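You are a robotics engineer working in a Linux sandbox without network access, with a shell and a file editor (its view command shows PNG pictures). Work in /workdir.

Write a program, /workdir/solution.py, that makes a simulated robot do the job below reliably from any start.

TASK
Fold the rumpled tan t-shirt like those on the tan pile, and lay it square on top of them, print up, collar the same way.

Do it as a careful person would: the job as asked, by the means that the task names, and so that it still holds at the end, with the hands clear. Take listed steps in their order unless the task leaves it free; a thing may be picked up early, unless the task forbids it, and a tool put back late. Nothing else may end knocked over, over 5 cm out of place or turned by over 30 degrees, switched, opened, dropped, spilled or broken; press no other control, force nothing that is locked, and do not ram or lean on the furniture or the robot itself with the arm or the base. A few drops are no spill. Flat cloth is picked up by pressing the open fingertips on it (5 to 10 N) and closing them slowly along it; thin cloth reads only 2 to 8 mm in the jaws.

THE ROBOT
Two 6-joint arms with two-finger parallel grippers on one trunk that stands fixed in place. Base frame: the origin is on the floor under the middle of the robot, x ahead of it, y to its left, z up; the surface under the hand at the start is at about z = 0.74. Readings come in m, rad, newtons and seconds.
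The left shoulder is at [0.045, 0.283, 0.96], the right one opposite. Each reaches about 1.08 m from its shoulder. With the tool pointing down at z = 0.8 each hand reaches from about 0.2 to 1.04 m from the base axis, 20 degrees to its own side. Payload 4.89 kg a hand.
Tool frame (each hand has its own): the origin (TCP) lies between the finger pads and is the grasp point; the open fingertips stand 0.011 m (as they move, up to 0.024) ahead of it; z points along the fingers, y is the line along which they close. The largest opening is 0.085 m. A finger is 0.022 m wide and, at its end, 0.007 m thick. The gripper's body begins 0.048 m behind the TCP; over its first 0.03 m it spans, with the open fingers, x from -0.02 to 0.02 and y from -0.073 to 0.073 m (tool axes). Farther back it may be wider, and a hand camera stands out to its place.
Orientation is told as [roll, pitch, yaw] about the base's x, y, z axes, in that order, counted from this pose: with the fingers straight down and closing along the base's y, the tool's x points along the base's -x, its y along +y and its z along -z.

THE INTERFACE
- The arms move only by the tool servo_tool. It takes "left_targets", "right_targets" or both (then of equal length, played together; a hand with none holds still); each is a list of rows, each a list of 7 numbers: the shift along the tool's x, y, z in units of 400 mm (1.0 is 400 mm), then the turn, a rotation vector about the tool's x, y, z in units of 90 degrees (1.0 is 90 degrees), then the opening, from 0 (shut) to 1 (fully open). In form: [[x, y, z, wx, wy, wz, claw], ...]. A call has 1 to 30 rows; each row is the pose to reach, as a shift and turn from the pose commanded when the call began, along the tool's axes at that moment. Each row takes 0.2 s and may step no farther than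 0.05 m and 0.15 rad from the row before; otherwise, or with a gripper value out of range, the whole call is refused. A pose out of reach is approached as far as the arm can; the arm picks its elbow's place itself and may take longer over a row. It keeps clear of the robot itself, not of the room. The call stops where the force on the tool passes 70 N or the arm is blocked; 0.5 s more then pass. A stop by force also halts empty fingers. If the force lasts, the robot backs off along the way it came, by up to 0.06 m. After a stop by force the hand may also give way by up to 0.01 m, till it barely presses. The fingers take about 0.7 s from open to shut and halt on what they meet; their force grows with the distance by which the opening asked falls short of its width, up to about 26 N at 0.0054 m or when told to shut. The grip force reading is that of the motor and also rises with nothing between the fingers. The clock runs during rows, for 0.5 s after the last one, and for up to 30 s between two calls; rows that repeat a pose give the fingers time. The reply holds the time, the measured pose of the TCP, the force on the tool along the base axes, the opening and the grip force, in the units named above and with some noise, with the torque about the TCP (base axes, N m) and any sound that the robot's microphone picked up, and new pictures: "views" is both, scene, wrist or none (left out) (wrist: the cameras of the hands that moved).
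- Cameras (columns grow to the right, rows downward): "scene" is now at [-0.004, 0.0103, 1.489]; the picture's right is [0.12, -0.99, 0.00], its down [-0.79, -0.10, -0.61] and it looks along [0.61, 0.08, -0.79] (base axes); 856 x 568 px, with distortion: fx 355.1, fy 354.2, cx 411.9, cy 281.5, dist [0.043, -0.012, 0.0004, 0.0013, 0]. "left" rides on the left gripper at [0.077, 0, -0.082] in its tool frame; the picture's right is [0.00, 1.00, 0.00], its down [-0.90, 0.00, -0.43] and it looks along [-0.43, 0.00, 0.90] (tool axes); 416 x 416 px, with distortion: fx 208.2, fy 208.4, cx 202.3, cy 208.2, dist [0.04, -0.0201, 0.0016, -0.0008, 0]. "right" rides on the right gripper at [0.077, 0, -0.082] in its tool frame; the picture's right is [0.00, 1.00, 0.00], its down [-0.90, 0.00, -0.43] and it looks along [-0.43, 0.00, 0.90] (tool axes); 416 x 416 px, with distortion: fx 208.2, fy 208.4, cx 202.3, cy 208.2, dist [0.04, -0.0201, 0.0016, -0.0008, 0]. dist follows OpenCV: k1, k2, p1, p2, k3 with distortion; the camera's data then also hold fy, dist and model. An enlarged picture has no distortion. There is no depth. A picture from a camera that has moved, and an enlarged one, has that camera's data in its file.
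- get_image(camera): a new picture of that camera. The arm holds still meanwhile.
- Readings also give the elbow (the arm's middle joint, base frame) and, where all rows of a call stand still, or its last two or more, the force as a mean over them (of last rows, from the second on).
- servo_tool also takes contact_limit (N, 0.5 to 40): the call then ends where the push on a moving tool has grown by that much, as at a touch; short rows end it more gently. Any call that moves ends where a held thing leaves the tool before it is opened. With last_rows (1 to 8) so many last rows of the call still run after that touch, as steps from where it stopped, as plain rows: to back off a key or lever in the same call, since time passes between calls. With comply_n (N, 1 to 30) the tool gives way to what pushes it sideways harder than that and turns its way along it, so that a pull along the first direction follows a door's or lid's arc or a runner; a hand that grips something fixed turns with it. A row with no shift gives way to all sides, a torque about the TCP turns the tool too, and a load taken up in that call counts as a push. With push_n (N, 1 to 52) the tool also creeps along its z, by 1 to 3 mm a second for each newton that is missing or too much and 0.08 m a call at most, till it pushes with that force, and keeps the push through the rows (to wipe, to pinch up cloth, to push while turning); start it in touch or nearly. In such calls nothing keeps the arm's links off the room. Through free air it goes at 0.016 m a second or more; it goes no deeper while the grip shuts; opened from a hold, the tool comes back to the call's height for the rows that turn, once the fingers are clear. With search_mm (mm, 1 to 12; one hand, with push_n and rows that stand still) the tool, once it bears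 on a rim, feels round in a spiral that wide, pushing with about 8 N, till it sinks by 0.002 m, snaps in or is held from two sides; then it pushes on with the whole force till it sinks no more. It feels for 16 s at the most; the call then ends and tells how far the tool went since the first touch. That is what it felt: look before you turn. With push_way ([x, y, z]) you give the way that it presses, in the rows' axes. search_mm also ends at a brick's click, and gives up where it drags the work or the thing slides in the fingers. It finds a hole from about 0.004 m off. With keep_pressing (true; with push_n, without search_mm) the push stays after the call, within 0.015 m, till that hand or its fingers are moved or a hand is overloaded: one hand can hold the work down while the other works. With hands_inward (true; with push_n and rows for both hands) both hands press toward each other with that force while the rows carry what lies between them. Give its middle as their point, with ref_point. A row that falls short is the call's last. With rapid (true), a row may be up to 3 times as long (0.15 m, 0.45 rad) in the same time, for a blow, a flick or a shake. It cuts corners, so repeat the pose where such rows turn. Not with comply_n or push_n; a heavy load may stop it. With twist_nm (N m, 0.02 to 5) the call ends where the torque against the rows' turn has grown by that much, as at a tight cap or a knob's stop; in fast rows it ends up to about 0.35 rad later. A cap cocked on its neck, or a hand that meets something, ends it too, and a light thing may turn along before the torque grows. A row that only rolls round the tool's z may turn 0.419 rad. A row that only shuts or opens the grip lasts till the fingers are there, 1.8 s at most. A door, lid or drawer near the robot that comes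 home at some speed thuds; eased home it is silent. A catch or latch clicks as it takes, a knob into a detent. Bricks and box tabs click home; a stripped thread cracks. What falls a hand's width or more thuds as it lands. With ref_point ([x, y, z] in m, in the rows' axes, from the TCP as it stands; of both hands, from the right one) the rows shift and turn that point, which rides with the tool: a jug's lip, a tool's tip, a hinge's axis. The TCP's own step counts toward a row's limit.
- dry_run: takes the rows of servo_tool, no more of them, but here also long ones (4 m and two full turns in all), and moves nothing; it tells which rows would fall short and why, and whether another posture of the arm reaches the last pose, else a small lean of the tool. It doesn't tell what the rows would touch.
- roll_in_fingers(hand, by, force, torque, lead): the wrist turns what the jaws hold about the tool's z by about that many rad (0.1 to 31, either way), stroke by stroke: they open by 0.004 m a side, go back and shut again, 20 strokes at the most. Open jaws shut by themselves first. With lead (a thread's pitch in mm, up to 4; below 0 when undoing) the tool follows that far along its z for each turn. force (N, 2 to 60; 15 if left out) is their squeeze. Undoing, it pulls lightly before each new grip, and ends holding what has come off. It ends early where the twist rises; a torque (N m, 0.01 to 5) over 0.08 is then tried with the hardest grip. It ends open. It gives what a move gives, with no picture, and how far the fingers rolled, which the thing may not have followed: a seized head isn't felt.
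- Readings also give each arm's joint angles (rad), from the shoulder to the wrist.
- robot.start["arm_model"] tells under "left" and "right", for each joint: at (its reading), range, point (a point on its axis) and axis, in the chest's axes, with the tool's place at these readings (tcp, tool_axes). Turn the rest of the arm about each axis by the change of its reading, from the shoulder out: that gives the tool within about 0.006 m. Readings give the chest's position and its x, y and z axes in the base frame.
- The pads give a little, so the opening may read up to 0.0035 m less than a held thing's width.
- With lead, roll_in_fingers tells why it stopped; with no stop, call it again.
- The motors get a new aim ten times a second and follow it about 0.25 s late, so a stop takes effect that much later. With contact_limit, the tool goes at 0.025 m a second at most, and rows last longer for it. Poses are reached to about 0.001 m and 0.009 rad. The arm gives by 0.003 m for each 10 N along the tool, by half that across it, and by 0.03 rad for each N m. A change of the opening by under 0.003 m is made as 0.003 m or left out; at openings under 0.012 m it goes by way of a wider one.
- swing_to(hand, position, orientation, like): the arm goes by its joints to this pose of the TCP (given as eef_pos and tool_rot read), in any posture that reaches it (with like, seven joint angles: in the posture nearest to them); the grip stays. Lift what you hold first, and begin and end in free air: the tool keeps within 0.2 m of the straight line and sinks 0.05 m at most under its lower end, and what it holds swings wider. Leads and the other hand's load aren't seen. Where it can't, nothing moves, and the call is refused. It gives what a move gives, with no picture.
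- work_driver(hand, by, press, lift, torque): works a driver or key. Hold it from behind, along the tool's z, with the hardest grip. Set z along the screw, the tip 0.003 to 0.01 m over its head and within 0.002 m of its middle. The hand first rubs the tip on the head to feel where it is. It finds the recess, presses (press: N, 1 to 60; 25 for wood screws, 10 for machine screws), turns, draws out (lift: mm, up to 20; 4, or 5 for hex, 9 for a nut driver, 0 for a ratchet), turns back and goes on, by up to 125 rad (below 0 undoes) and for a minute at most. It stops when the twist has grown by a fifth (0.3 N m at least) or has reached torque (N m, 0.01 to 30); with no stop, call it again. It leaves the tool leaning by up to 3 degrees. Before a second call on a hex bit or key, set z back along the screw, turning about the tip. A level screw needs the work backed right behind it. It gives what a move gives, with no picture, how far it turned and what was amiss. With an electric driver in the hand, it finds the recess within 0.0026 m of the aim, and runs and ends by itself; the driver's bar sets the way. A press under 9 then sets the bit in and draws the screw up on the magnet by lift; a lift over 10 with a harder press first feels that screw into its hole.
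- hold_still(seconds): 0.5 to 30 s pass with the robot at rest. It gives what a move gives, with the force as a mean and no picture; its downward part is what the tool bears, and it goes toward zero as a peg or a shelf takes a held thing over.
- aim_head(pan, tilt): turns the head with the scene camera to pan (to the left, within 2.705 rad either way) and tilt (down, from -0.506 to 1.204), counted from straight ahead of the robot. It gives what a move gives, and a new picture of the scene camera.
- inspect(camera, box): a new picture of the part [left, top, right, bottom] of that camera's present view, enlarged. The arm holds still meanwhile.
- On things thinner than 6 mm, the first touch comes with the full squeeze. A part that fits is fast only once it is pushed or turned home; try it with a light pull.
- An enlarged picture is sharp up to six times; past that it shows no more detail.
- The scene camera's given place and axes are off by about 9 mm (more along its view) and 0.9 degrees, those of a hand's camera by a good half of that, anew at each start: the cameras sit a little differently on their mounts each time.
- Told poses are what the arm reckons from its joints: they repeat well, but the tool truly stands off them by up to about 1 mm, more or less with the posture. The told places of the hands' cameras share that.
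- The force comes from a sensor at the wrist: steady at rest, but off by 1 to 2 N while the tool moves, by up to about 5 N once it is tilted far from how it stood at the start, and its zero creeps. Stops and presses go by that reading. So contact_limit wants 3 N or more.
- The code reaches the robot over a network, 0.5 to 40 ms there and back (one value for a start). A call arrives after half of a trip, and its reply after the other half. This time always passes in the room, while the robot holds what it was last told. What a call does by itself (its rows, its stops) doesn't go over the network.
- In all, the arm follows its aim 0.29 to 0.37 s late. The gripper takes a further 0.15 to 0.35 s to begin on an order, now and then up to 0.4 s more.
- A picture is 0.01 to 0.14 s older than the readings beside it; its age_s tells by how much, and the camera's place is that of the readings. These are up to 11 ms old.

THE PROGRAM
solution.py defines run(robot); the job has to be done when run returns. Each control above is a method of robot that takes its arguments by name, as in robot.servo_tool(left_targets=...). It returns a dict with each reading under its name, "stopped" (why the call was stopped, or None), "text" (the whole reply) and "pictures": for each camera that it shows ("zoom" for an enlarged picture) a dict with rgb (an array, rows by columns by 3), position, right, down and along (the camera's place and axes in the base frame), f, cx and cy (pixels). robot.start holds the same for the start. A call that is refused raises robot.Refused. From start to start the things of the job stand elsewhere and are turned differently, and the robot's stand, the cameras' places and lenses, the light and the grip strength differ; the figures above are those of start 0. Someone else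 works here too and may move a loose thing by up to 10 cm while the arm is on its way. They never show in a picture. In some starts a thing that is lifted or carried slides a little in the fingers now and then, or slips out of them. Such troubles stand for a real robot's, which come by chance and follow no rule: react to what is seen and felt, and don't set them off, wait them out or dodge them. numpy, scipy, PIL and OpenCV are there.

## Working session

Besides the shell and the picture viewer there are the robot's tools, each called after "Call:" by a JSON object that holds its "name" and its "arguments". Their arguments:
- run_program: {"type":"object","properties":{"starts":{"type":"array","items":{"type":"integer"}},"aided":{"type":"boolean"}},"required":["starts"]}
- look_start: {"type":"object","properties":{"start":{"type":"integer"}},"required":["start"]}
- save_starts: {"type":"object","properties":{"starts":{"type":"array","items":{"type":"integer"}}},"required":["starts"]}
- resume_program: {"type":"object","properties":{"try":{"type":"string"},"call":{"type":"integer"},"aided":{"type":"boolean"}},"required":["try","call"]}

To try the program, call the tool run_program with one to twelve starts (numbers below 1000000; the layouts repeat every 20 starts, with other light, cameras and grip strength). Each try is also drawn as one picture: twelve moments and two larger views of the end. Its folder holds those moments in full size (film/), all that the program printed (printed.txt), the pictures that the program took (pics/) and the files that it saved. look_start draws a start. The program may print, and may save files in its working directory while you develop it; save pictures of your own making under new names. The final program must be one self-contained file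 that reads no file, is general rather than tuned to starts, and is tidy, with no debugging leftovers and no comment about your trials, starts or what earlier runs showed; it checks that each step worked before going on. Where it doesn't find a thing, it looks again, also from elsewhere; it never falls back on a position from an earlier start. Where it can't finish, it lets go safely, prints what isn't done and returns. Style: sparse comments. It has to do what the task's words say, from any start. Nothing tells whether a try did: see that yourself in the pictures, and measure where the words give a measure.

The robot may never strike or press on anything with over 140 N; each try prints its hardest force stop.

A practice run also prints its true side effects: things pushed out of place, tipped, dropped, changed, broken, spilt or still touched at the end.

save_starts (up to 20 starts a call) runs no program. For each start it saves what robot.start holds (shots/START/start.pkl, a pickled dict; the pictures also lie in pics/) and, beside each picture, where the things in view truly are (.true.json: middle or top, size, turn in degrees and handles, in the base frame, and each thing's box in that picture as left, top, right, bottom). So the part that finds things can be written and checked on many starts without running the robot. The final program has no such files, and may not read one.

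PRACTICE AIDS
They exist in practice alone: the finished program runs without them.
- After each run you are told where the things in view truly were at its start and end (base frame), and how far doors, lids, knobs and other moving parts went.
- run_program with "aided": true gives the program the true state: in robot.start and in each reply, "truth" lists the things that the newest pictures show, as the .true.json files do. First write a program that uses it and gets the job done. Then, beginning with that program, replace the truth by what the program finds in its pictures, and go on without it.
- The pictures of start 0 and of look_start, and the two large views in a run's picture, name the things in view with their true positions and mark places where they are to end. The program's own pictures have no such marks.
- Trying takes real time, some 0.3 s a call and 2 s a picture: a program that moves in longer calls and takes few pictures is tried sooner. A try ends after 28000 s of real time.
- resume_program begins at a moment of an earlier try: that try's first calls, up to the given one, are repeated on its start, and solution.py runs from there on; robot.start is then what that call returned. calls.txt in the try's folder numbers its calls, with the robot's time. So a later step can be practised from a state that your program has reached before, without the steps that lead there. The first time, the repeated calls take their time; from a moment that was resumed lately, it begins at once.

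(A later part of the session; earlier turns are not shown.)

```bash
cd /workdir && cat dev/p_job.py
```

```text
# The job: spread the shirt, turn it over with one side folded in, fold the other side, halve it, stack it.

SHIRT_LENGTH, HALF_BODY = 0.688, 0.235
FOLDED_WIDTH = 0.264
ALONG_BODY = np.arange(0.1, 0.63, 0.04)
TOLERANCE = 0.025


def camera_over(xy, height, yaw):
    """The pose in which a hand's camera, at this height, has the place amid what it sees beside the fingers."""
    return at(xy + (0.077 - 0.1 * height) * unit(yaw), height - 0.082 - FINGERTIP), down(yaw)


def through(key, ways, parts=5):
    keys = [key(*ways[0])]
    for a, b in zip(ways, ways[1:]):
        keys += [key(*(x + t * (y - x) for x, y in zip(a, b))) for t in np.arange(1, parts + 1) / parts]
    return keys


class Job:
    def __init__(self, robot):
        self.robot, self.arms = robot, Arms(robot)
        self.mounts = {camera: np.zeros(6) for camera in CAMERAS}

    def scene(self):
        picture = self.robot.inspect(camera="scene", box=self.box)["pictures"]["zoom"]
        return View("scene", picture, self.mounts["scene"])

    def hand_views(self, hands):
        return [View(hand, self.arms.now["pictures"][hand], self.mounts[hand]) for hand in hands]

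    def views_from(self, **places):
        """Each place is x, y, height and yaw of a hand's camera."""
        self.arms.travel({hand: camera_over(place[:2], *place[2:]) for hand, place in places.items()}, views="wrist")
        return self.hand_views(places)

    def survey(self, pan):
        picture = self.robot.aim_head(pan=pan, tilt=0.92)["pictures"]["scene"]
        cols, rows = View("scene", picture, np.zeros(6)).pixels(vec((0.25, -0.8), (0.25, 0.55), (1.1, -0.8), (1.1, 0.55)), 0)
        size = vec(*picture["rgb"].shape[1::-1]) - 1
        self.box = np.clip([(cols.min(), rows.min()), (cols.max(), rows.max())], 0, size).astype(int).ravel().tolist()
        views = self.views_from(left=(0.45, 0.26 + pan + 0.12, 0.5, 0), right=(0.45, -0.28 + pan + 0.12, 0.5, 0))
        views.insert(0, self.scene())
        table = Table(views[0])
        corner = vec(table.near, table.left, 0, 0)
        for left, right in (((0.33, -0.28, 0.36, -1.3), (0.28, -0.74, 0.36, 1.3)),
                            ((0.38, -0.28, 0.42, -2.7), (0.35, -0.97, 0.42, 2.2)),
                            ((0.28, -0.44, 0.33, -0.5), (0.23, -0.89, 0.36, 0.3))):
            views += self.views_from(left=corner + left, right=corner + right)
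        self.mounts = fit_mounts(views)
        self.table = Table(views[0])
        self.find_pile(views)

    def find_pile(self, views):
        blocks = patches(grown(grown(self.table.cloth(views, 0.02), -0.04), 0.04), 0.05)
        expect(blocks, "the pile is not in sight")
        block = max(blocks, key=lambda b: b.sum() / np.prod(cv2.minAreaRect(np.argwhere(b).astype("f4"))[1]))
        self.pile = self.measure_pile(PLAN[block].mean(0, dtype=float), views)

    def measure_pile(self, middle, views):
        return Pile(self.table, self.views_from(right=(*middle, 0.5, QUARTER))[0], views, middle)

    def pile_drift(self, view):
        return drift(self.pile.view, view, polygon(self.pile.corners()), self.pile.height)

    def look(self, near):
        """Finds the shirt, from other places too if need be; gives the frame at its collar, or None."""
        table, pieces = self.table, []
        for x, y, height in ((0.4, 0, 0.5), (0.28, -0.08, 0.44), (0.5, 0.05, 0.44)):
            self.views = self.views_from(left=(table.near + x, table.left + y - 0.19, height, -QUARTER),
                                         right=(table.near + x, table.left + y - 0.66, height, QUARTER))
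            self.views.insert(0, self.scene())
            moved = self.pile_drift(self.views[0])
            if moved.any():
                self.pile = self.measure_pile(self.pile.corners().mean(0) + moved, self.views)
            pieces = patches(table.cloth(self.views) & ~grown(polygon(self.pile.corners()), 0.03), 0.02)
            self.shirt = Shape(pieces[0]) if pieces else None
            collar = self.shirt and self.shirt.collar(near)
            if collar:
                return collar
        expect(pieces, "the shirt is not in sight")
        if near:
            u, v = near.uv(self.shirt.outline)
            front = v[abs(u) < 0.1].min(initial=1)
            expect(abs(front) < 0.04, "the collar is not where it was laid")
            return Frame(near.xy(0, front), near.heading)

    def approach(self, spots, opening):
        fingers = [xy + way * (opening / 2 + 0.007) * axes[:2, 1] for xy, axes in spots.values() for way in (1, -1)]
        expect(self.table.bears(fingers), "the shirt lies at the table's edge")
        self.arms.hover(spots, opening)
        if drift(self.views[0], self.scene(), self.shirt.mask, 0.006).any():
            raise Missed("the shirt has been moved")

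    def take(self, spots, opening=0.035, **options):
        self.approach(spots, opening)
        self.arms.pinch(**options)
        if not self.arms.holding():
            raise Missed("a pinch caught no cloth")

    def carry(self, *keys, **options):
        self.arms.move(*keys, **options)
        expect(self.arms.holding(), "the shirt slipped out of the fingers")

    def put_down(self):
        """Opens the hands; what they hold in the air is first trailed down onto the table."""
        arms, table = self.arms, self.table
        tips = {hand: arms.tip(hand) for hand in HANDS}
        middle = (tips["left"] + tips["right"]) / 2
        if arms.opening == 0 and middle[2] > TABLE + 0.045:
            ways = [at((table.near + 0.2, table.left - 0.3), max(0.35, middle[2] - TABLE)), at((table.near + 0.5, table.left - 0.5), 0.03)]
            try:
                arms.move(*[{hand: way + flat(tip - middle) for hand, tip in tips.items()} for way in ways])
            except Interrupted:
                arms.move({hand: at(arms.tip(hand), 0.03) for hand in HANDS}, contact_limit=8)
        arms.let_go(max(0.025, arms.opening))

    def shake_out(self, heading):
        """Lifts the shirt by two far ends and trails it down again, to bring the collar out."""
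        ends = {hand: self.shirt.corner(unit(heading + side * QUARTER)) for hand, side in SIDE.items()}
        inward = {hand: (self.shirt.middle - end) / length(self.shirt.middle - end) for hand, end in ends.items()}
        self.take({hand: (ends[hand] + 0.03 * inward[hand], down(0)) for hand in HANDS})
        self.carry({hand: at(self.arms.tip(hand) + flat(0.04 * inward[hand]), 0.55) for hand in HANDS})
        self.put_down()

    def shoulder(self, collar, u, usual_yaw):
        inner, middle, outer = (self.shirt.edge(collar.xy(u + d, 0.1), collar.ahead) for d in (-0.015, 0, 0.015))
        return middle - 0.019 * collar.ahead, closing_along(outer - inner, usual_yaw)

    def hem_corner(self, frame, side, inset, back):
        """A place by the hem's corner, so far inside the side edge and the hem."""
        corner = self.shirt.corner(side * frame.left - frame.ahead)
        hem = self.shirt.edge(corner - 0.03 * side * frame.left, -frame.ahead)
        return self.shirt.edge(hem + back * frame.ahead, side * frame.left) - inset * side * frame.left

    def spread(self, collar, _):
        """Lifts the shirt by its shoulders and lays it out at full length."""
        table, spots = self.table, {}
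        collar.heading = wrap(collar.heading)
        facing = -1.9 < collar.heading < 1.2
        for hand, widest in (("left", 0.19 if facing else 0.13), ("right", 0.13)):
            us = np.arange(0.07, widest + 0.01, 0.02)
            unfolded = self.shirt.depth(collar.xy(SIDE[hand] * (us + 0.03), 0.8 * us)) > 0
            spots[hand] = self.shoulder(collar, SIDE[hand] * max(us[unfolded], default=0.07), collar.heading)
        if not facing:
            spots = {hand: (xy, turned(axes, UP, np.pi)) for hand, (xy, axes) in zip(HANDS[::-1], spots.values())}
            collar = Frame(collar.xy(0, 0.1), wrap(collar.heading + np.pi))
        self.take(spots, 0.04)
        held = {hand: collar.uv(xy) for hand, (xy, _) in spots.items()}
        yaws = {hand: wrap(angle_of(axes[:, 1]) - QUARTER - collar.heading) for hand, (_, axes) in spots.items()}

        def key(xy, height, heading, slope, tilt):
            frame, poses = Frame(xy, heading), {}
            for hand, (u, v) in held.items():
                lower = v - held["right"][1]
                tip = at(frame.xy(u - 0.008 * SIDE[hand], lower * np.cos(slope)), height - lower * np.sin(slope))
                poses[hand] = tip, turned(down(heading + yaws[hand]), flat(frame.left), -tilt)
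            return poses

        goal = Frame(vec(table.near + 0.42, table.left - 0.715), np.radians(-62))
        self.carry(*through(key, [(collar.xy(0, held["right"][1]), 0.08, collar.heading, 0.3, 0.15),
                                  (goal.xy(0.07, 0.4), 0.36, (collar.heading + goal.heading) / 2, QUARTER, 0.4),
                                  (goal.xy(0, 0.66), 0.73, goal.heading, QUARTER, 0.5)]))
        self.carry(*through(key, [(goal.xy(0, 0.56), 0.63, goal.heading, QUARTER, 0.5),
                                  (goal.xy(0, 0.09), 0.09, goal.heading, 0.9, 0.4),
                                  (goal.origin, 0.016, goal.heading, 0, 0.2)]))
        self.arms.let_go()
        return Frame(goal.xy(0, -held["right"][1]), goal.heading)

    def tauten(self):
        """Draws the left hand away until the cloth between the hands just pulls; gives their distance."""
        arms = self.arms
        way = arms.tip("left") - arms.tip("right")
        way /= length(way)
        arms.stay(3)
        slack = (arms.force("right") - arms.force("left")) @ way / 2
        for _ in range(8):
            self.carry({"left": arms.tip("left") + 0.01 * way}, rest=2)
            if (arms.force("right") - arms.force("left")) @ way / 2 - slack > 1.5:
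                break
        return length(arms.tip("left") - arms.tip("right"))

    def turn_over(self, collar, laid):
        """Hangs the shirt from the line of its first fold and lays it print down, with that side folded in."""
        table, shirt, body = self.table, self.shirt, Frame(collar.origin, laid.heading)
        corner = shirt.corner(body.left - body.ahead)
        ring = shirt.outline[abs(length(shirt.outline - corner) - 0.097) < 0.002]
        on_hem = ring[np.argmin(ring @ (body.left + body.ahead))]
        hem = on_hem + 0.042 * unit(angle_of(corner - on_hem) - QUARTER)
        u = next((u for u in (0.139, 0.12) if shirt.depth(collar.xy(u + 0.012, 0.07)) > 0), 0.1)
        shoulder = self.shoulder(collar, u, body.heading)[0]
        expect(length(hem - shoulder) > 0.5 and body.uv(corner)[0] > 0.05, "the shirt is not spread out")
        self.take({"left": (hem, closing_along(corner - on_hem, body.heading)), "right": (shoulder, down(body.heading))}, force=9)
        goal = Frame(vec(max(0.512, table.near + 0.198), table.left - 0.812), -QUARTER)
        span, y = min(length(hem - shoulder), 0.595), goal.origin[1] + 0.056

        def key(x, height):
            return {"left": (at((x, y + span), height), down(-QUARTER)), "right": (at((x, y), height), down(-QUARTER))}

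        way, top, end = (hem - shoulder) / length(hem - shoulder), table.far - 0.085, goal.origin[0] - u + 0.015
        self.carry({"left": at(shoulder + span * way, 0.1), "right": at(shoulder, 0.1)}, key(top - 0.1, 0.42), key(top, 0.53))
        span = self.tauten()
        self.carry(key(end + 0.41, 0.39), key(end + 0.075, 0.06), key(end, 0.016))
        self.arms.let_go(0.02, {hand: vec(-0.025, 0, 0) for hand in HANDS})
        return goal

    def turn_back(self, collar, _):
        """Brings the print on top again, if the shirt was left lying on it."""
        laid_out = self.shirt.depth(collar.xy(0, 0.5)) > 0 and abs(wrap(collar.heading + 1.3)) < 0.6
        if laid_out and not shows_print(self.views[0], collar, self.shirt.mask):
            self.turn_over(collar, collar)

    def fold_side(self, collar, laid):
        """Folds the far side in, with its sleeve."""
        shirt, frame = self.shirt, Frame(collar.origin, laid.heading)
        frame = Frame(frame.origin, frame.heading - np.polyfit(ALONG_BODY, shirt.side(frame, -1, ALONG_BODY), 1)[0])
        near, tip = shirt.side(frame, -1, ALONG_BODY), shirt.corner(frame.left + 0.3 * frame.ahead)
        hem = self.hem_corner(frame, 1, 0.012, 0.02)
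        expect(not shows_print(self.views[0], frame, shirt.mask), "the print is still on top")
        expect(np.ptp(near) < 0.04 and abs(near.mean() + FOLDED_WIDTH / 2) < 0.04, "the first side is not folded straight")
        expect(length(hem - frame.xy(HALF_BODY, SHIRT_LENGTH - 0.02)) < 0.08, "the shirt does not lie flat")
        crease = near.mean() + np.clip(-2 * near.mean(), FOLDED_WIDTH - 0.01, FOLDED_WIDTH + 0.004)
        sleeve = self.shoulder(frame, min(frame.uv(tip)[0] - 0.028, 0.31), -1.0)
        twists = {"left": 0, "right": -2 * wrap(angle_of(sleeve[1][:, 1]) - QUARTER - frame.heading)}
        spots = {"left": (hem, down(frame.heading)), "right": sleeve}
        self.take(spots)
        keys = [{} for _ in range(8)]
        for hand, (xy, axes) in spots.items():
            u, v = frame.uv(xy)
            loose = u - crease - 0.0175 * abs(axes[:2, 1] @ frame.left) - 0.007
            for key, angle in zip(keys, np.linspace(0, np.pi, 9)[1:]):
                across = crease + np.cos(angle) * (u - crease if angle < QUARTER else loose)
                along = v + SIDE[hand] * 0.006 * np.sqrt(abs(np.sin(angle)))
                height = 0.4 * loose * np.sin(angle) + 0.022 * min(1, angle)
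                key[hand] = at(frame.xy(across, along), height), turned(axes, UP, twists[hand] * angle / np.pi)
        self.carry(*keys, step=0.03)
        self.arms.let_go()
        return frame

    def fold_in_half(self, collar, laid):
        """Takes the shoulders over the corners of the hem, which brings the print on top."""
        arms, shirt, frame = self.arms, self.shirt, Frame(collar.origin, laid.heading)
        left, right = shirt.side(frame, 1, ALONG_BODY), shirt.side(frame, -1, ALONG_BODY)
        expect(abs(left - right - FOLDED_WIDTH).max() < 0.06, "the sides are not folded in evenly")
        skew, u = np.polyfit(ALONG_BODY, (left + right) / 2, 1)
        frame = Frame(frame.xy(u, 0), frame.heading - skew)
        slant, spots, inward, hems = 0.2, {}, {}, {}
        for hand, side in SIDE.items():
            inward[hand] = -np.cos(slant) * side * frame.left - np.sin(slant) * frame.ahead
            corner = shirt.edge(frame.xy(shirt.side(frame, side, [0.07])[0] - 0.02 * side, 0.1), frame.ahead)
            spots[hand] = corner + 0.005 * side * frame.left - 0.017 * frame.ahead, closing_along(inward[hand], 0.5 * side)
            hems[hand] = shirt.edge(self.hem_corner(frame, side, 0.015, 0.025), -frame.ahead) + 0.015 * side * frame.left
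        self.take(spots, 0.033, towards=inward, thickness=0.006)
        held = {hand: frame.uv(arms.tip(hand)[:2]) for hand in HANDS}
        collar_v = frame.uv((hems["left"] + hems["right"]) / 2)[1] + 0.08
        keys = [{} for _ in range(10)]
        for hand, (u, v) in held.items():
            lean = -0.25 * frame.ahead if hand == "left" else 0.2 * frame.left
            for key, angle in zip(keys, np.linspace(0, np.pi, 11)[1:]):
                t = (1 - np.cos(angle)) / 2
                xy = frame.xy(u + 0.002 * SIDE[hand], v + t * (collar_v + 0.004 - 2 * v))
                yaw = frame.heading + QUARTER + SIDE[hand] * (QUARTER - slant) * (1 - angle / QUARTER)
                key[hand] = at(xy, 0.14 * np.sin(angle) + 0.022 * min(1, angle)), turned(down(yaw), flat(lean), t * length(lean))
        self.carry(*keys, step=0.035)
        arms.let_go(0.02, {hand: 0.025 * flat(np.cos(slant) * side * frame.left - np.sin(slant) * frame.ahead) for hand, side in SIDE.items()})
        self.hems = {"left": hems["right"], "right": hems["left"]}
        return Frame(frame.xy(0, collar_v), wrap(frame.heading + np.pi))

    def draw_nearer(self, frame, size):
        """Slides the folded shirt toward the pile, with the fingertips pressed on it by the fold."""
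        arms, upright = self.arms, down(frame.heading + np.pi)
        self.approach({hand: (frame.xy(0.1 * side, size - 0.035), turned(upright, flat(frame.ahead), -0.16 * side))
                       for hand, side in SIDE.items()}, 0.013)
        arms.press(9, 0.008)
        arms.move({hand: arms.tip(hand) - flat(0.135 * frame.ahead) for hand in HANDS}, step=0.012, push_n=9)
        arms.let_go(0.013)

    def take_all_layers(self, frame, slant, tilt):
        """Scoops up the hem's corners with the shoulders on them; gives where they are held."""
        arms, bite, opening = self.arms, 0.043, 0.071
        hems = {hand: frame.uv(corner) for hand, corner in self.hems.items()}
        v = max(v for _, v in hems.values()) + 0.013
        spots, inward = {}, {}
        for hand, side in SIDE.items():
            inward[hand] = -np.cos(slant) * side * frame.left - np.sin(slant) * frame.ahead
            axes = turned(closing_along(inward[hand], frame.heading + np.pi), np.cross(flat(inward[hand]), UP), tilt)
            xy = frame.xy(hems[hand][0], v) + (bite - opening / 2) * inward[hand]
            spots[hand] = np.maximum(xy, (self.table.near + opening / 2 + 0.02, -np.inf)), axes
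        self.take(spots, opening, towards=inward, force=10, thickness=0.003 + opening / 2 * np.sin(tilt))
        tips = {hand: arms.tip(hand) for hand in HANDS}
        lift = [{hand: tip + up * UP + flat(together * inward[hand] - back * frame.ahead) for hand, tip in tips.items()}
                for up, back, together in ((0.006, 0, 0), (0.025, 0, 0), (0.08, 0.07, 0.025))]
        self.carry(*lift[1:], step=0.03, limit=0.8, views="wrist")
        self.views = self.hand_views(HANDS)
        stays = [self.table.cloth([view])[polygon(frame.box(u - 0.002 * side, u - 0.02 * side, v - 0.001, v + 0.011))].mean()
                 for view, side, (u, v) in zip(self.hand_views(HANDS), SIDE.values(), hems.values())]
        self.note("lifted", bite, np.round(stays, 2).tolist(), [c.round(4).tolist() for c in self.hems.values()])
        if max(stays) > 0.6:
            self.carry(*lift[1::-1], step=0.03, limit=0.8)
            self.drop_corners(frame)
            raise Missed("the hem stays behind")
        return [frame.uv(tips[hand][:2]) for hand in HANDS]

    def drop_corners(self, frame):
        _, first, wider, sweep, rise = V["release"]
        self.arms.let_go(first, {hand: flat(sweep * side * frame.left) + rise * UP for hand, side in SIDE.items()}, wider)

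    def stack(self, collar, laid):
        """Takes all layers at the corners beside the collar and lays the shirt on the pile."""
        pile, frame = self.pile, Frame(collar.origin, laid.heading)
        stations = np.arange(0.08, 0.3, 0.03)
        frame.origin = frame.xy(np.mean([self.shirt.side(frame, side, stations) for side in (1, -1)]), 0)
        size = frame.uv(self.shirt.edge(frame.origin, -frame.ahead))[1]
        expect(shows_print(self.views[0], frame, self.shirt.mask), "the print is not on top")
        expect(abs(size - pile.length) < 0.04, "the shirt is not folded to the size of the pile")
        moved, laid.origin = collar.origin - laid.origin, collar.origin
        if length(moved) > 0.04:
            self.hems = {hand: corner + moved for hand, corner in self.hems.items()}
        if length(self.hems["right"] - ARM_BASE["right"][:2]) > 0.965:
            self.draw_nearer(frame, size)
            raise Missed("the far corner is out of reach")
        slant, tilt = 0.15, 0.14
        left, right = self.take_all_layers(frame, slant, tilt)
        us, v = {"left": left[0] + 0.002, "right": right[0] - 0.002}, (left[1] + right[1]) / 2
        hang = size - v
        log("HELD", left, right, "size", size)

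        def key(xy, height, heading, out_left, ahead_left, out_right, ahead=0):
            travel, poses = Frame(xy, heading), {}
            for hand, out in (("left", out_left), ("right", out_right)):
                axes = turned(down(heading + np.pi - SIDE[hand] * slant), flat(travel.ahead), -SIDE[hand] * out)
                poses[hand] = at(travel.xy(us[hand], 0), height), turned(axes, flat(travel.left), ahead_left * (hand == "left") - ahead)
            return poses

        top = Frame(pile.frame.xy(-0.005, (pile.length - size) / 2 - 0.002) + self.pile_drift(self.scene()), pile.frame.heading)
        out = top.xy(us["left"], v) - ARM_BASE["left"][:2]
        beyond_reach = out * max(0, 1 - 1.088 / length(out))
        end = top.xy(0, v) - beyond_reach
        top.origin -= beyond_reach * 0.012 / max(length(beyond_reach), 0.012)
        self.carry(*through(key, [(frame.xy(0, v + 0.17), 0.215, frame.heading - 0.05, tilt, 0, tilt),
                                  (frame.xy(0, 0.35), hang + 0.04, frame.heading - 0.35, tilt, 0, 0.1),
                                  (top.xy(0.32, size - 0.1), hang + pile.height + 0.07, top.heading + 0.5, 0.4, 0.3, 0),
                                  (top.xy(0, size + 0.035), hang + pile.height + 0.055, top.heading, 0.6, 0.6, 0)]), limit=0.8, braking=6, rest=4)
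        self.carry(*through(key, [(top.xy(0, size + 0.035), hang + pile.height, top.heading, 0.6, 0.6, 0, 0),
                                  (end - 0.014 * top.ahead, pile.height + 0.07, top.heading, 0.5, 0, V["release"][0], 0.55),
                                  (end, pile.height + 0.024, top.heading, 0.5, 0, V["release"][0], 0.55)]), step=0.03, limit=0.802)
        self.drop_corners(top)

    def attempt(self, step, laid):
        """Looks at what the last step has laid, and does the next one."""
        for tries_left in (3, 2, 1, 0):
            collar = self.look(laid)
            try:
                if not collar:
                    self.shake_out(0.5 * (tries_left - 2))
                    raise Missed("the collar is hidden")
                return step(collar, laid)
            except Missed as missed:
                log("MISSED", missed)
                if not tries_left:
                    raise
                self.put_down()

    def fold_and_stack(self, anew):
        laid = self.attempt(self.turn_back, None) if anew else None
        for step in (self.spread, self.turn_over, self.fold_side, self.fold_in_half, self.stack):
            laid = self.attempt(step, laid)

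    def check_pile(self):
        before, table = self.pile, self.table
        self.views = self.views_from(left=(table.near + 0.3, table.left - 0.19, 0.5, -QUARTER),
                                     right=(table.near + 0.3, table.left - 0.66, 0.5, QUARTER))
        self.views.insert(0, self.scene())
        now = self.measure_pile(before.corners().mean(0), self.views)
        u, v = before.frame.uv(now.corners()) - np.array(before.frame.uv(before.corners()))
        log("CHECK", now.height, now.width, now.length, u.round(3), v.round(3))
        expect(now.height > before.height + 0.005, "the shirt is not on the pile")
        expect(shows_print(self.views[0], now.frame, polygon(now.corners()), now.height), "the print does not show")
        expect(abs(np.r_[u, v]).max() < TOLERANCE, "the shirt does not lie square on the pile")
```

```bash
cd /workdir && cat dev/p_base.py dev/p_move.py dev/p_pile.py dev/p_run.py dev/h_dev.py
```

```text
"""Fold the rumpled t-shirt and lay it square on the pile of folded ones."""
import cv2
import numpy as np
from scipy import ndimage
from scipy.spatial.transform import Rotation

HANDS = ("left", "right")
SIDE = {"left": 1.0, "right": -1.0}
TABLE = 0.74
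UP = np.array([0.0, 0.0, 1.0])
QUARTER = np.pi / 2


class Trouble(Exception):
    pass


class Missed(Trouble):
    """The shirt lies as it lay, so the step can be tried again."""


def expect(condition, otherwise):
    if not condition:
        raise Trouble(otherwise)


def vec(*values):
    return np.array(values, float)


def unit(angle):
    return vec(np.cos(angle), np.sin(angle))


def angle_of(d):
    return np.arctan2(d[1], d[0])


def wrap(angle):
    return (angle + np.pi) % (2 * np.pi) - np.pi


def length(d):
    return np.linalg.norm(d, axis=-1)


def at(xy, height):
    return vec(xy[0], xy[1], TABLE + height)


class Frame:
    """Garment coordinates: u to the left of the heading, v back from the origin."""

    def __init__(self, origin, heading):
        self.origin, self.heading = np.asarray(origin, float), heading
        self.ahead, self.left = unit(heading), unit(heading + QUARTER)

    def xy(self, u, v):
        return self.origin + np.multiply.outer(u, self.left) - np.multiply.outer(v, self.ahead)

    def uv(self, xy):
        d = xy - self.origin
        return d @ self.left, -d @ self.ahead

    def box(self, right, left, front, back):
        return self.xy(vec(right, left, left, right), vec(front, front, back, back))


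# Moving: paths are laid out for the fingertips, and the tool leans where the reach asks for it.

ARM_BASE = {hand: vec(0.06, 0.42 * SIDE[hand], 0.96) for hand in HANDS}
FINGERTIP = 0.023
FULL_OPENING = 0.085
LONGEST_STRETCH = 0.797


class Interrupted(Trouble):
    pass


def flat(xy):
    return vec(xy[0], xy[1], 0)


def turned(axes, about, angle):
    return Rotation.from_rotvec(about / length(about) * angle).as_matrix() @ axes


def down(yaw):
    """Fingers down, closing across the direction yaw."""
    return turned(np.diag([-1.0, 1.0, -1.0]), UP, yaw)


def closing_along(direction, usual_yaw):
    return down(usual_yaw + wrap(2 * (angle_of(direction) - QUARTER - usual_yaw)) / 2)


def turn_between(a, b):
    return Rotation.from_matrix(a.T @ b).as_rotvec()


def blend(a, b, t):
    return a[0] + t * (b[0] - a[0]), a[1] @ Rotation.from_rotvec(t * turn_between(a[1], b[1])).as_matrix()


def wrist_of(hand, tip, axes):
    """The arm's two wrist points, from its base, and the normal of the plane that the arm moves in."""
    outer = tip - (0.242 + FINGERTIP) * axes[:, 2] - ARM_BASE[hand]
    normal = flat(unit(angle_of(outer) + QUARTER + SIDE[hand] * np.arcsin(0.134 / max(length(outer[:2]), 0.14))))
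    offset = np.cross(axes[:, 2], normal)
    return outer - 0.1 * offset / length(offset), outer, normal


def stretch(hand, tip, axes):
    """The distance that upper arm and forearm have to span."""
    inner, _, normal = wrist_of(hand, tip, axes)
    return length(inner - (inner @ normal) * normal)


def last_joint(hand, tip, axes):
    inner, outer, _ = wrist_of(hand, tip, axes)
    return np.arctan2(-axes[:, 0] @ np.cross(outer - inner, axes[:, 2]), -axes[:, 0] @ (outer - inner))


def spheres(hand, tip, axes):
    """The arm as rows of centre and radius."""
    inner, outer, normal = wrist_of(hand, tip, axes)
    out, inward, span = np.cross(normal, UP), -SIDE[hand] * normal, min(stretch(hand, tip, axes), 0.8169)
    rise = np.arctan2(inner[2], inner @ out) + np.arccos((0.425**2 + span**2 - 0.392**2) / (2 * 0.425 * span))
    elbow = 0.425 * (np.cos(rise) * out + np.sin(rise) * UP)
    palm = tip - ARM_BASE[hand] - 0.095 * axes[:, 2]
    links = [(0.137 * inward, elbow + 0.137 * inward, 0.06), (elbow + 0.17 * inward, elbow - 0.03 * inward, 0.062),
             (elbow, inner - 0.127 * inward, 0.045), (inner - 0.17 * inward, inner, 0.045),
             (1.5 * inner - 0.5 * outer, outer, 0.045), (outer - 0.05 * axes[:, 2], palm, 0.045),
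             (palm - 0.05 * axes[:, 1], palm + 0.05 * axes[:, 1], 0.025), (palm, palm + 0.077 * axes[:, 0], 0.022)]
    return np.vstack([np.linspace(np.r_[a + ARM_BASE[hand], r], np.r_[b + ARM_BASE[hand], r], 10) for a, b, r in links])


def clearance(poses):
    left, right = (spheres(hand, *poses[hand]) for hand in HANDS)
    return (length(left[:, None, :3] - right[:, :3]) - left[:, 3:] - right[:, 3]).min()


def within_reach(hand, tip, axes, about=None, limits=(0.165, LONGEST_STRETCH)):
    """The axes, leaned as little as will do."""
    about, most = (np.cross(tip - ARM_BASE[hand], UP), 1.5) if about is None else (about, 0.95)
    tried = []
    for angle in sorted(np.arange(-0.94, most, 0.02), key=abs):
        leaning = turned(axes, about, angle)
        span = stretch(hand, tip, leaning)
        tried.append((abs(span - np.clip(span, *limits)), leaning))
        if tried[-1][0] == 0:
            break
    return min(tried, key=lambda pair: pair[0])[1]


def off_the_table(tip, axes):
    """The pose, raised if the body of a leaning gripper would touch the table."""
    return at(tip, max(tip[2] - TABLE, 0.008 + abs(axes[2]) @ (0.02, 0.075, -0.071))), axes


class Arms:
    def __init__(self, robot):
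        self.robot, self.now = robot, robot.start
        self.opening = FULL_OPENING

    def pose(self, hand):
        axes = Rotation.from_euler("xyz", self.now[hand + "_tool_rot"]).as_matrix() @ down(0)
        return self.now[hand + "_eef_pos"] + FINGERTIP * axes[:, 2], axes

    def tip(self, hand):
        return self.pose(hand)[0]

    def holding(self):
        return all(0.001 < self.now[hand + "_opening"] < 0.02 for hand in HANDS)

    def force(self, hand):
        return np.array(self.now[hand + "_ft_force"])

    def play(self, rows, openings=None, **options):
        """rows: for each step of time, the poses (fingertip, axes) of the hands that move."""
        for first in range(0, len(rows), 30):
            targets = {}
            for hand in rows[0]:
                tip, axes = self.pose(hand)
                claws = openings or [self.opening] * 30
                targets[hand + "_targets"] = [
                    np.r_[(p - tip - FINGERTIP * (a - axes)[:, 2]) @ axes / 0.4, turn_between(axes, a) / QUARTER, claw / FULL_OPENING].tolist()
                    for (p, a), claw in zip((row[hand] for row in rows[first:first + 30]), claws)]
            self.now = self.robot.servo_tool(**targets, **options)
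            if self.now["stopped"]:
                raise Interrupted(self.now["stopped"])
            if max(length(self.tip(hand) - tip) for hand, (tip, _) in rows[first:first + 30][-1].items()) > 0.04:
                raise Interrupted("an arm fell short of its aim")

    def plan(self, keys, step=0.043, limit=LONGEST_STRETCH, braking=0):
        """Rows that lead through the keys; each key gives a hand a pose, or a fingertip place alone."""
        aim = {hand: self.pose(hand) for hand in HANDS if any(hand in key for key in keys)}
        path, steps = [aim], [0.0]
        for key in keys:
            begin, aim = aim, dict(aim)
            for hand, goal in key.items():
                aim[hand] = goal if isinstance(goal, tuple) else (goal, aim[hand][1])
            parts = 2 + int(max(length(aim[h][0] - begin[h][0]) for h in aim) / 0.03)
            for t in np.arange(1, parts + 1) / parts:
                poses = {hand: blend(begin[hand], aim[hand], t) for hand in aim}
                poses = {hand: off_the_table(tip, within_reach(hand, tip, axes, limits=(0.165, limit))) for hand, (tip, axes) in poses.items()}
                shift = max(length(poses[h][0] - path[-1][h][0]) for h in aim)
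                turn = max(length(turn_between(poses[h][1], path[-1][h][1])) for h in aim)
                steps.append(steps[-1] + max(shift / step, turn / 0.13, 1e-6))
                path.append(poses)
        rows, pace = [], np.minimum(1, np.arange(1 + int(steps[-1] + braking / 2), 0, -1) / (braking + 1))
        for x in np.interp(np.cumsum(pace) / pace.sum() * steps[-1], steps, range(len(steps))):
            i = min(int(x), len(path) - 2)
            rows.append({hand: blend(path[i][hand], path[i + 1][hand], x - i) for hand in aim})
        return rows

    def move(self, *keys, step=0.043, limit=LONGEST_STRETCH, braking=0, rest=0, **options):
        rows = self.plan(keys, step, limit, braking)
        self.play(rows + rows[-1:] * rest, **options)

    def travel(self, goal, **options):
        """Takes empty hands to their poses by a way on which the arms stay apart and no wrist winds up."""
        now = {hand: self.pose(hand) for hand in HANDS}

        def merit(rows):
            rolls = np.array([[last_joint(hand, *row[hand]) for hand in row] for row in rows])
            return min(clearance({**now, **row}) for row in rows) - (abs(rolls).max() > 2.95)

        ways = [[goal]] + [[{hand: goal[hand]}, goal] for hand in goal]
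        for yaw in (0, -1.2, 1.2):
            home = {hand: (vec(0.52, 0.3 * SIDE[hand], 1.0), down(yaw)) for hand in HANDS}
            ways += [[home] + way for way in ways[:1 + len(goal)]]
        tried = []
        for keys in ways:
            rows = self.plan(keys)
            tried.append((merit(rows), rows))
            if tried[-1][0] > min(0.04, clearance(now) - 0.005, clearance({**now, **rows[-1]}) - 0.005):
                break
        self.play(max(tried, key=lambda pair: pair[0])[1], **options)

    def stay(self, rows=1, **options):
        self.play([{hand: self.pose(hand) for hand in HANDS}] * rows, **options)

    def grip(self, opening, **options):
        self.opening = opening
        self.stay(**options)

    def hover(self, spots, opening, height=0.07):
        poses = {hand: (at(xy, height), within_reach(hand, at(xy, 0), axes, axes[:, 1], (0.18, LONGEST_STRETCH - 0.002)))
                 for hand, (xy, axes) in spots.items()}
        log("REACH", [round(stretch(hand, at(tip, 0), axes), 3) for hand, (tip, axes) in poses.items()], [round(axes[2, 0], 2) for _, axes in poses.values()])
        expect(all(stretch(hand, at(tip, 0), axes) < LONGEST_STRETCH + 0.025 for hand, (tip, axes) in poses.items()), "the shirt is out of reach")
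        self.opening = opening
        self.travel(poses)

    def press(self, force, thickness):
        """From a hover: presses the fingertips on the cloth."""
        free = {hand: self.force(hand)[2] for hand in HANDS}
        self.move({hand: at(self.tip(hand), thickness + 0.011 * abs(self.pose(hand)[1][2, 0])) for hand in HANDS}, step=0.014)
        for _ in range(4):
            self.stay(3, push_n=force)
            if all(self.force(hand)[2] - free[hand] > 0.68 * force for hand in HANDS):
                break

    def pinch(self, force=8, thickness=0.004, towards=None):
        """Shuts the pressed fingertips along the cloth; the finger on the side that towards gives stays in its place."""
        self.press(force, thickness)
        if towards:
            gaps = np.linspace(self.opening, 0.014, 2 + int(self.opening / 0.009))[1:].tolist()
            ways = {hand: flat(towards[hand]) - abs(self.pose(hand)[1][2, 1]) * UP for hand in HANDS}
            self.play([{hand: (self.tip(hand) + ways[hand] * (self.opening - gap) / 2, self.pose(hand)[1]) for hand in HANDS}
                       for gap in gaps], gaps, push_n=force)
        self.grip(0, push_n=force)

    def let_go(self, opening=0.025, sweep=None, wider=0):
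        """Opens both hands, slides them by sweep out from under the cloth, and lifts them."""
        self.grip(opening)
        self.opening = max(opening, wider)
        clear = {hand: self.tip(hand) + (sweep[hand] if sweep else 0) for hand in HANDS}
        above = {hand: clear[hand] - 0.03 * self.pose(hand)[1][:, 2] + 0.06 * UP for hand in HANDS}
        self.move(clear, above, step=0.016 if sweep else 0.025)


class Pile:
    """The pile as seen from above: its height, its outline, and the frame at the collar of a shirt laid on it."""

    def __init__(self, table, above, others, middle):
        col, row = to_px(middle).round().astype(int)
        cells = PLAN[row - 70:row + 70, col - 60:col + 60]

        def likeness(height):
            model = detail(above.plan(height, cells)[0])
            plans = [view.plan(height, cells) for view in others]
            return sum(np.corrcoef(model.ravel(), detail(rgb).ravel())[0, 1] for rgb, seen in plans if seen.all())

        self.height = max(np.arange(0.01, 0.12, 0.002), key=likeness)
        cores = patches(grown(table.cloth([above], self.height - 0.01), -0.04))
        expect(cores, "the pile is not in sight")
        mask = grown(min(cores, key=lambda core: length(PLAN[core].mean(0) - middle)), 0.04)
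        centre, size, angle = cv2.minAreaRect(PLAN[mask])
        heading = np.radians(angle) + QUARTER * (size[1] > size[0])
        top = grown(mask, -0.04)
        ink = np.average(PLAN[top], 0, detail(above.plan(self.height)[0])[top] ** 2)
        if (ink - centre) @ unit(heading) > 0:
            heading += np.pi
        self.width, self.length = sorted(size)
        self.frame = Frame(centre + self.length / 2 * unit(heading), wrap(heading))
        self.view = others[0]

    def corners(self):
        return self.frame.box(-self.width / 2, self.width / 2, 0, self.length)


def retry(job, action, variants):
    for variant in variants:
        try:
            return action(*variant)
        except (Trouble, job.robot.Refused) as trouble:
            log("TROUBLE", trouble)
            last = trouble
            job.put_down()
    raise last


def run(robot):
    job = Job(robot)
    try:
        retry(job, job.survey, [(-0.12,), (-0.22,), (0.0,)])
        retry(job, job.fold_and_stack, [(False,)] + [(True,)] * V["rounds"])
        job.check_pile()
    except (Trouble, robot.Refused) as trouble:
        print("The shirt is not neatly folded on the pile:", trouble)


# ---- dev harness ----
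import pickle, time, traceback
V = {}
T0 = time.time()


def log(*a):
    with open("log.txt", "a") as f:
        print(*a, file=f)


class Spy:
    def __init__(self, robot):
        self.robot, self.start, self.Refused, self.n, self.last = robot, robot.start, robot.Refused, 0, robot.start

    def __getattr__(self, name):
        def call(**k):
            stack = [f.name for f in traceback.extract_stack()[:-1] if f.name not in ("play", "run", "<module>", "call")][-4:]
            if name == "servo_tool" and "views" not in k and stack[-2] == "carry" and stack[-3] in FILM:
                k["views"] = "scene"
            r = self.last = getattr(self.robot, name)(**k)
            self.n += 1
            if name == "servo_tool":
                log(f"{self.n} {'/'.join(stack[-3:])} t={r['time_s']:.1f} real={time.time()-T0:.0f}", *[
                    f"| {h[0]} {np.round(r[h+'_eef_pos'], 3).tolist()} F={r[h+'_ft_force']} o={r[h+'_opening']*1000:.1f} g={r[h+'_grip_force']}" for h in HANDS], r["stopped"] or "", *[l for l in r.get("text", "").splitlines() if "short" in l or "reach" in l or "clear" in l][:2])
            return r
        return call


FILM = ("spread", "turn_over", "fold_side", "fold_in_half", "stack")
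plain_look, plain_take = Job.look, Job.take


def look(self, *a, how=plain_look, **k):
    try:
        return how(self, *a, **k)
    finally:
        self.looks = getattr(self, "looks", -1) + 1
        pickle.dump({"views": [(v.camera, dict(v.picture)) for v in self.views], "mounts": self.mounts, "truth": self.robot.last.get("truth")}, open(f"look_{self.looks}.pkl", "wb"))
        log(f"LOOK {self.looks} after call {self.robot.n}", [{k: t[k] for k in ("corners", "own_corners", "neck", "top_z")} for t in self.robot.last.get("truth", []) if t["name"] == "tan t-shirt"])


def note(self, name, *a):
    self.notes = getattr(self, "notes", 0) + 1
    pickle.dump({"views": [(v.camera, dict(v.picture)) for v in self.views], "mounts": self.mounts, "truth": self.robot.last.get("truth")}, open(f"look_{name}{self.notes}.pkl", "wb"))
    log("NOTE", name, *a, [t["own_corners"][:2] for t in self.robot.last.get("truth", []) if t["name"] == "tan t-shirt"])


Job.note = note


def take(self, spots, *a, **k):
    log(f"SPOTS {self.looks}", [[*np.round(xy, 4).tolist(), round(float(angle_of(axes[:, 1])), 2)] for xy, axes in spots.values()])
    return plain_take(self, spots, *a, **k)


plain_fit = fit_mounts


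def fit_mounts(views):
    pickle.dump([(v.camera, dict(v.picture)) for v in views], open("survey.pkl", "wb"))
    return plain_fit(views)


plain_init, plain_check, plain_find = Job.__init__, Job.check_pile, Job.find_pile


def init(self, robot):
    x = robot.start["left_eef_pos"][0], robot.start["right_eef_pos"][0]
    n = min(range(len(KEYS)), key=lambda i: abs(KEYS[i][0] - x[0]) + abs(KEYS[i][1] - x[1]))
    V.update({k: v[n % len(v)] if isinstance(v, tuple) else v for k, v in OPTIONS.items()})
    log(V)
    plain_init(self, Spy(robot))


def check(self):
    try:
        plain_check(self)
    finally:
        pile = self.pile
        middle = pile.corners().mean(0)
        self.views = self.views[:1] + self.hand_views(["right"])
        for xy, yaw in (((0.0, 0.32), -QUARTER), ((0.27, 0.12), np.pi + 0.4)):
            tip, axes = camera_over(middle + xy, 0.24, yaw)
            self.arms.travel({"right": (tip, turned(axes, flat(unit(yaw + QUARTER)), -0.6))}, views="wrist")
            self.views += self.hand_views(["right"])
        pickle.dump({"views": [(v.camera, dict(v.picture)) for v in self.views], "mounts": self.mounts}, open("look_end.pkl", "wb"))


def find(self, views):
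    plain_find(self, views)
    p = self.pile
    log("PILE", p.height, p.width, p.length, p.frame.origin, p.frame.heading, "TABLE", self.table.near, self.table.far, self.table.left)


Job.look, Job.take, Job.__init__, Job.check_pile, Job.find_pile = look, take, init, check, find



plain_attempt, plain_tauten = Job.attempt, Job.tauten


def attempt(self, step, laid):
    log("STEP", step.__name__, "next look", getattr(self, "looks", -1) + 1)
    if V.get("fail") == step.__name__:
        V["fail"] = None
        raise Trouble("injected")
    return plain_attempt(self, step, laid)


def tauten(self):
    if V.get("fail") in HANDS:
        hand, V["fail"] = V["fail"], None
        for claw in (0.03, 0):
            self.arms.play([{hand: self.arms.pose(hand)}], [claw])
        self.carry({hand: self.arms.tip(hand)})
    return plain_tauten(self)


Job.attempt, Job.tauten = attempt, tauten
```

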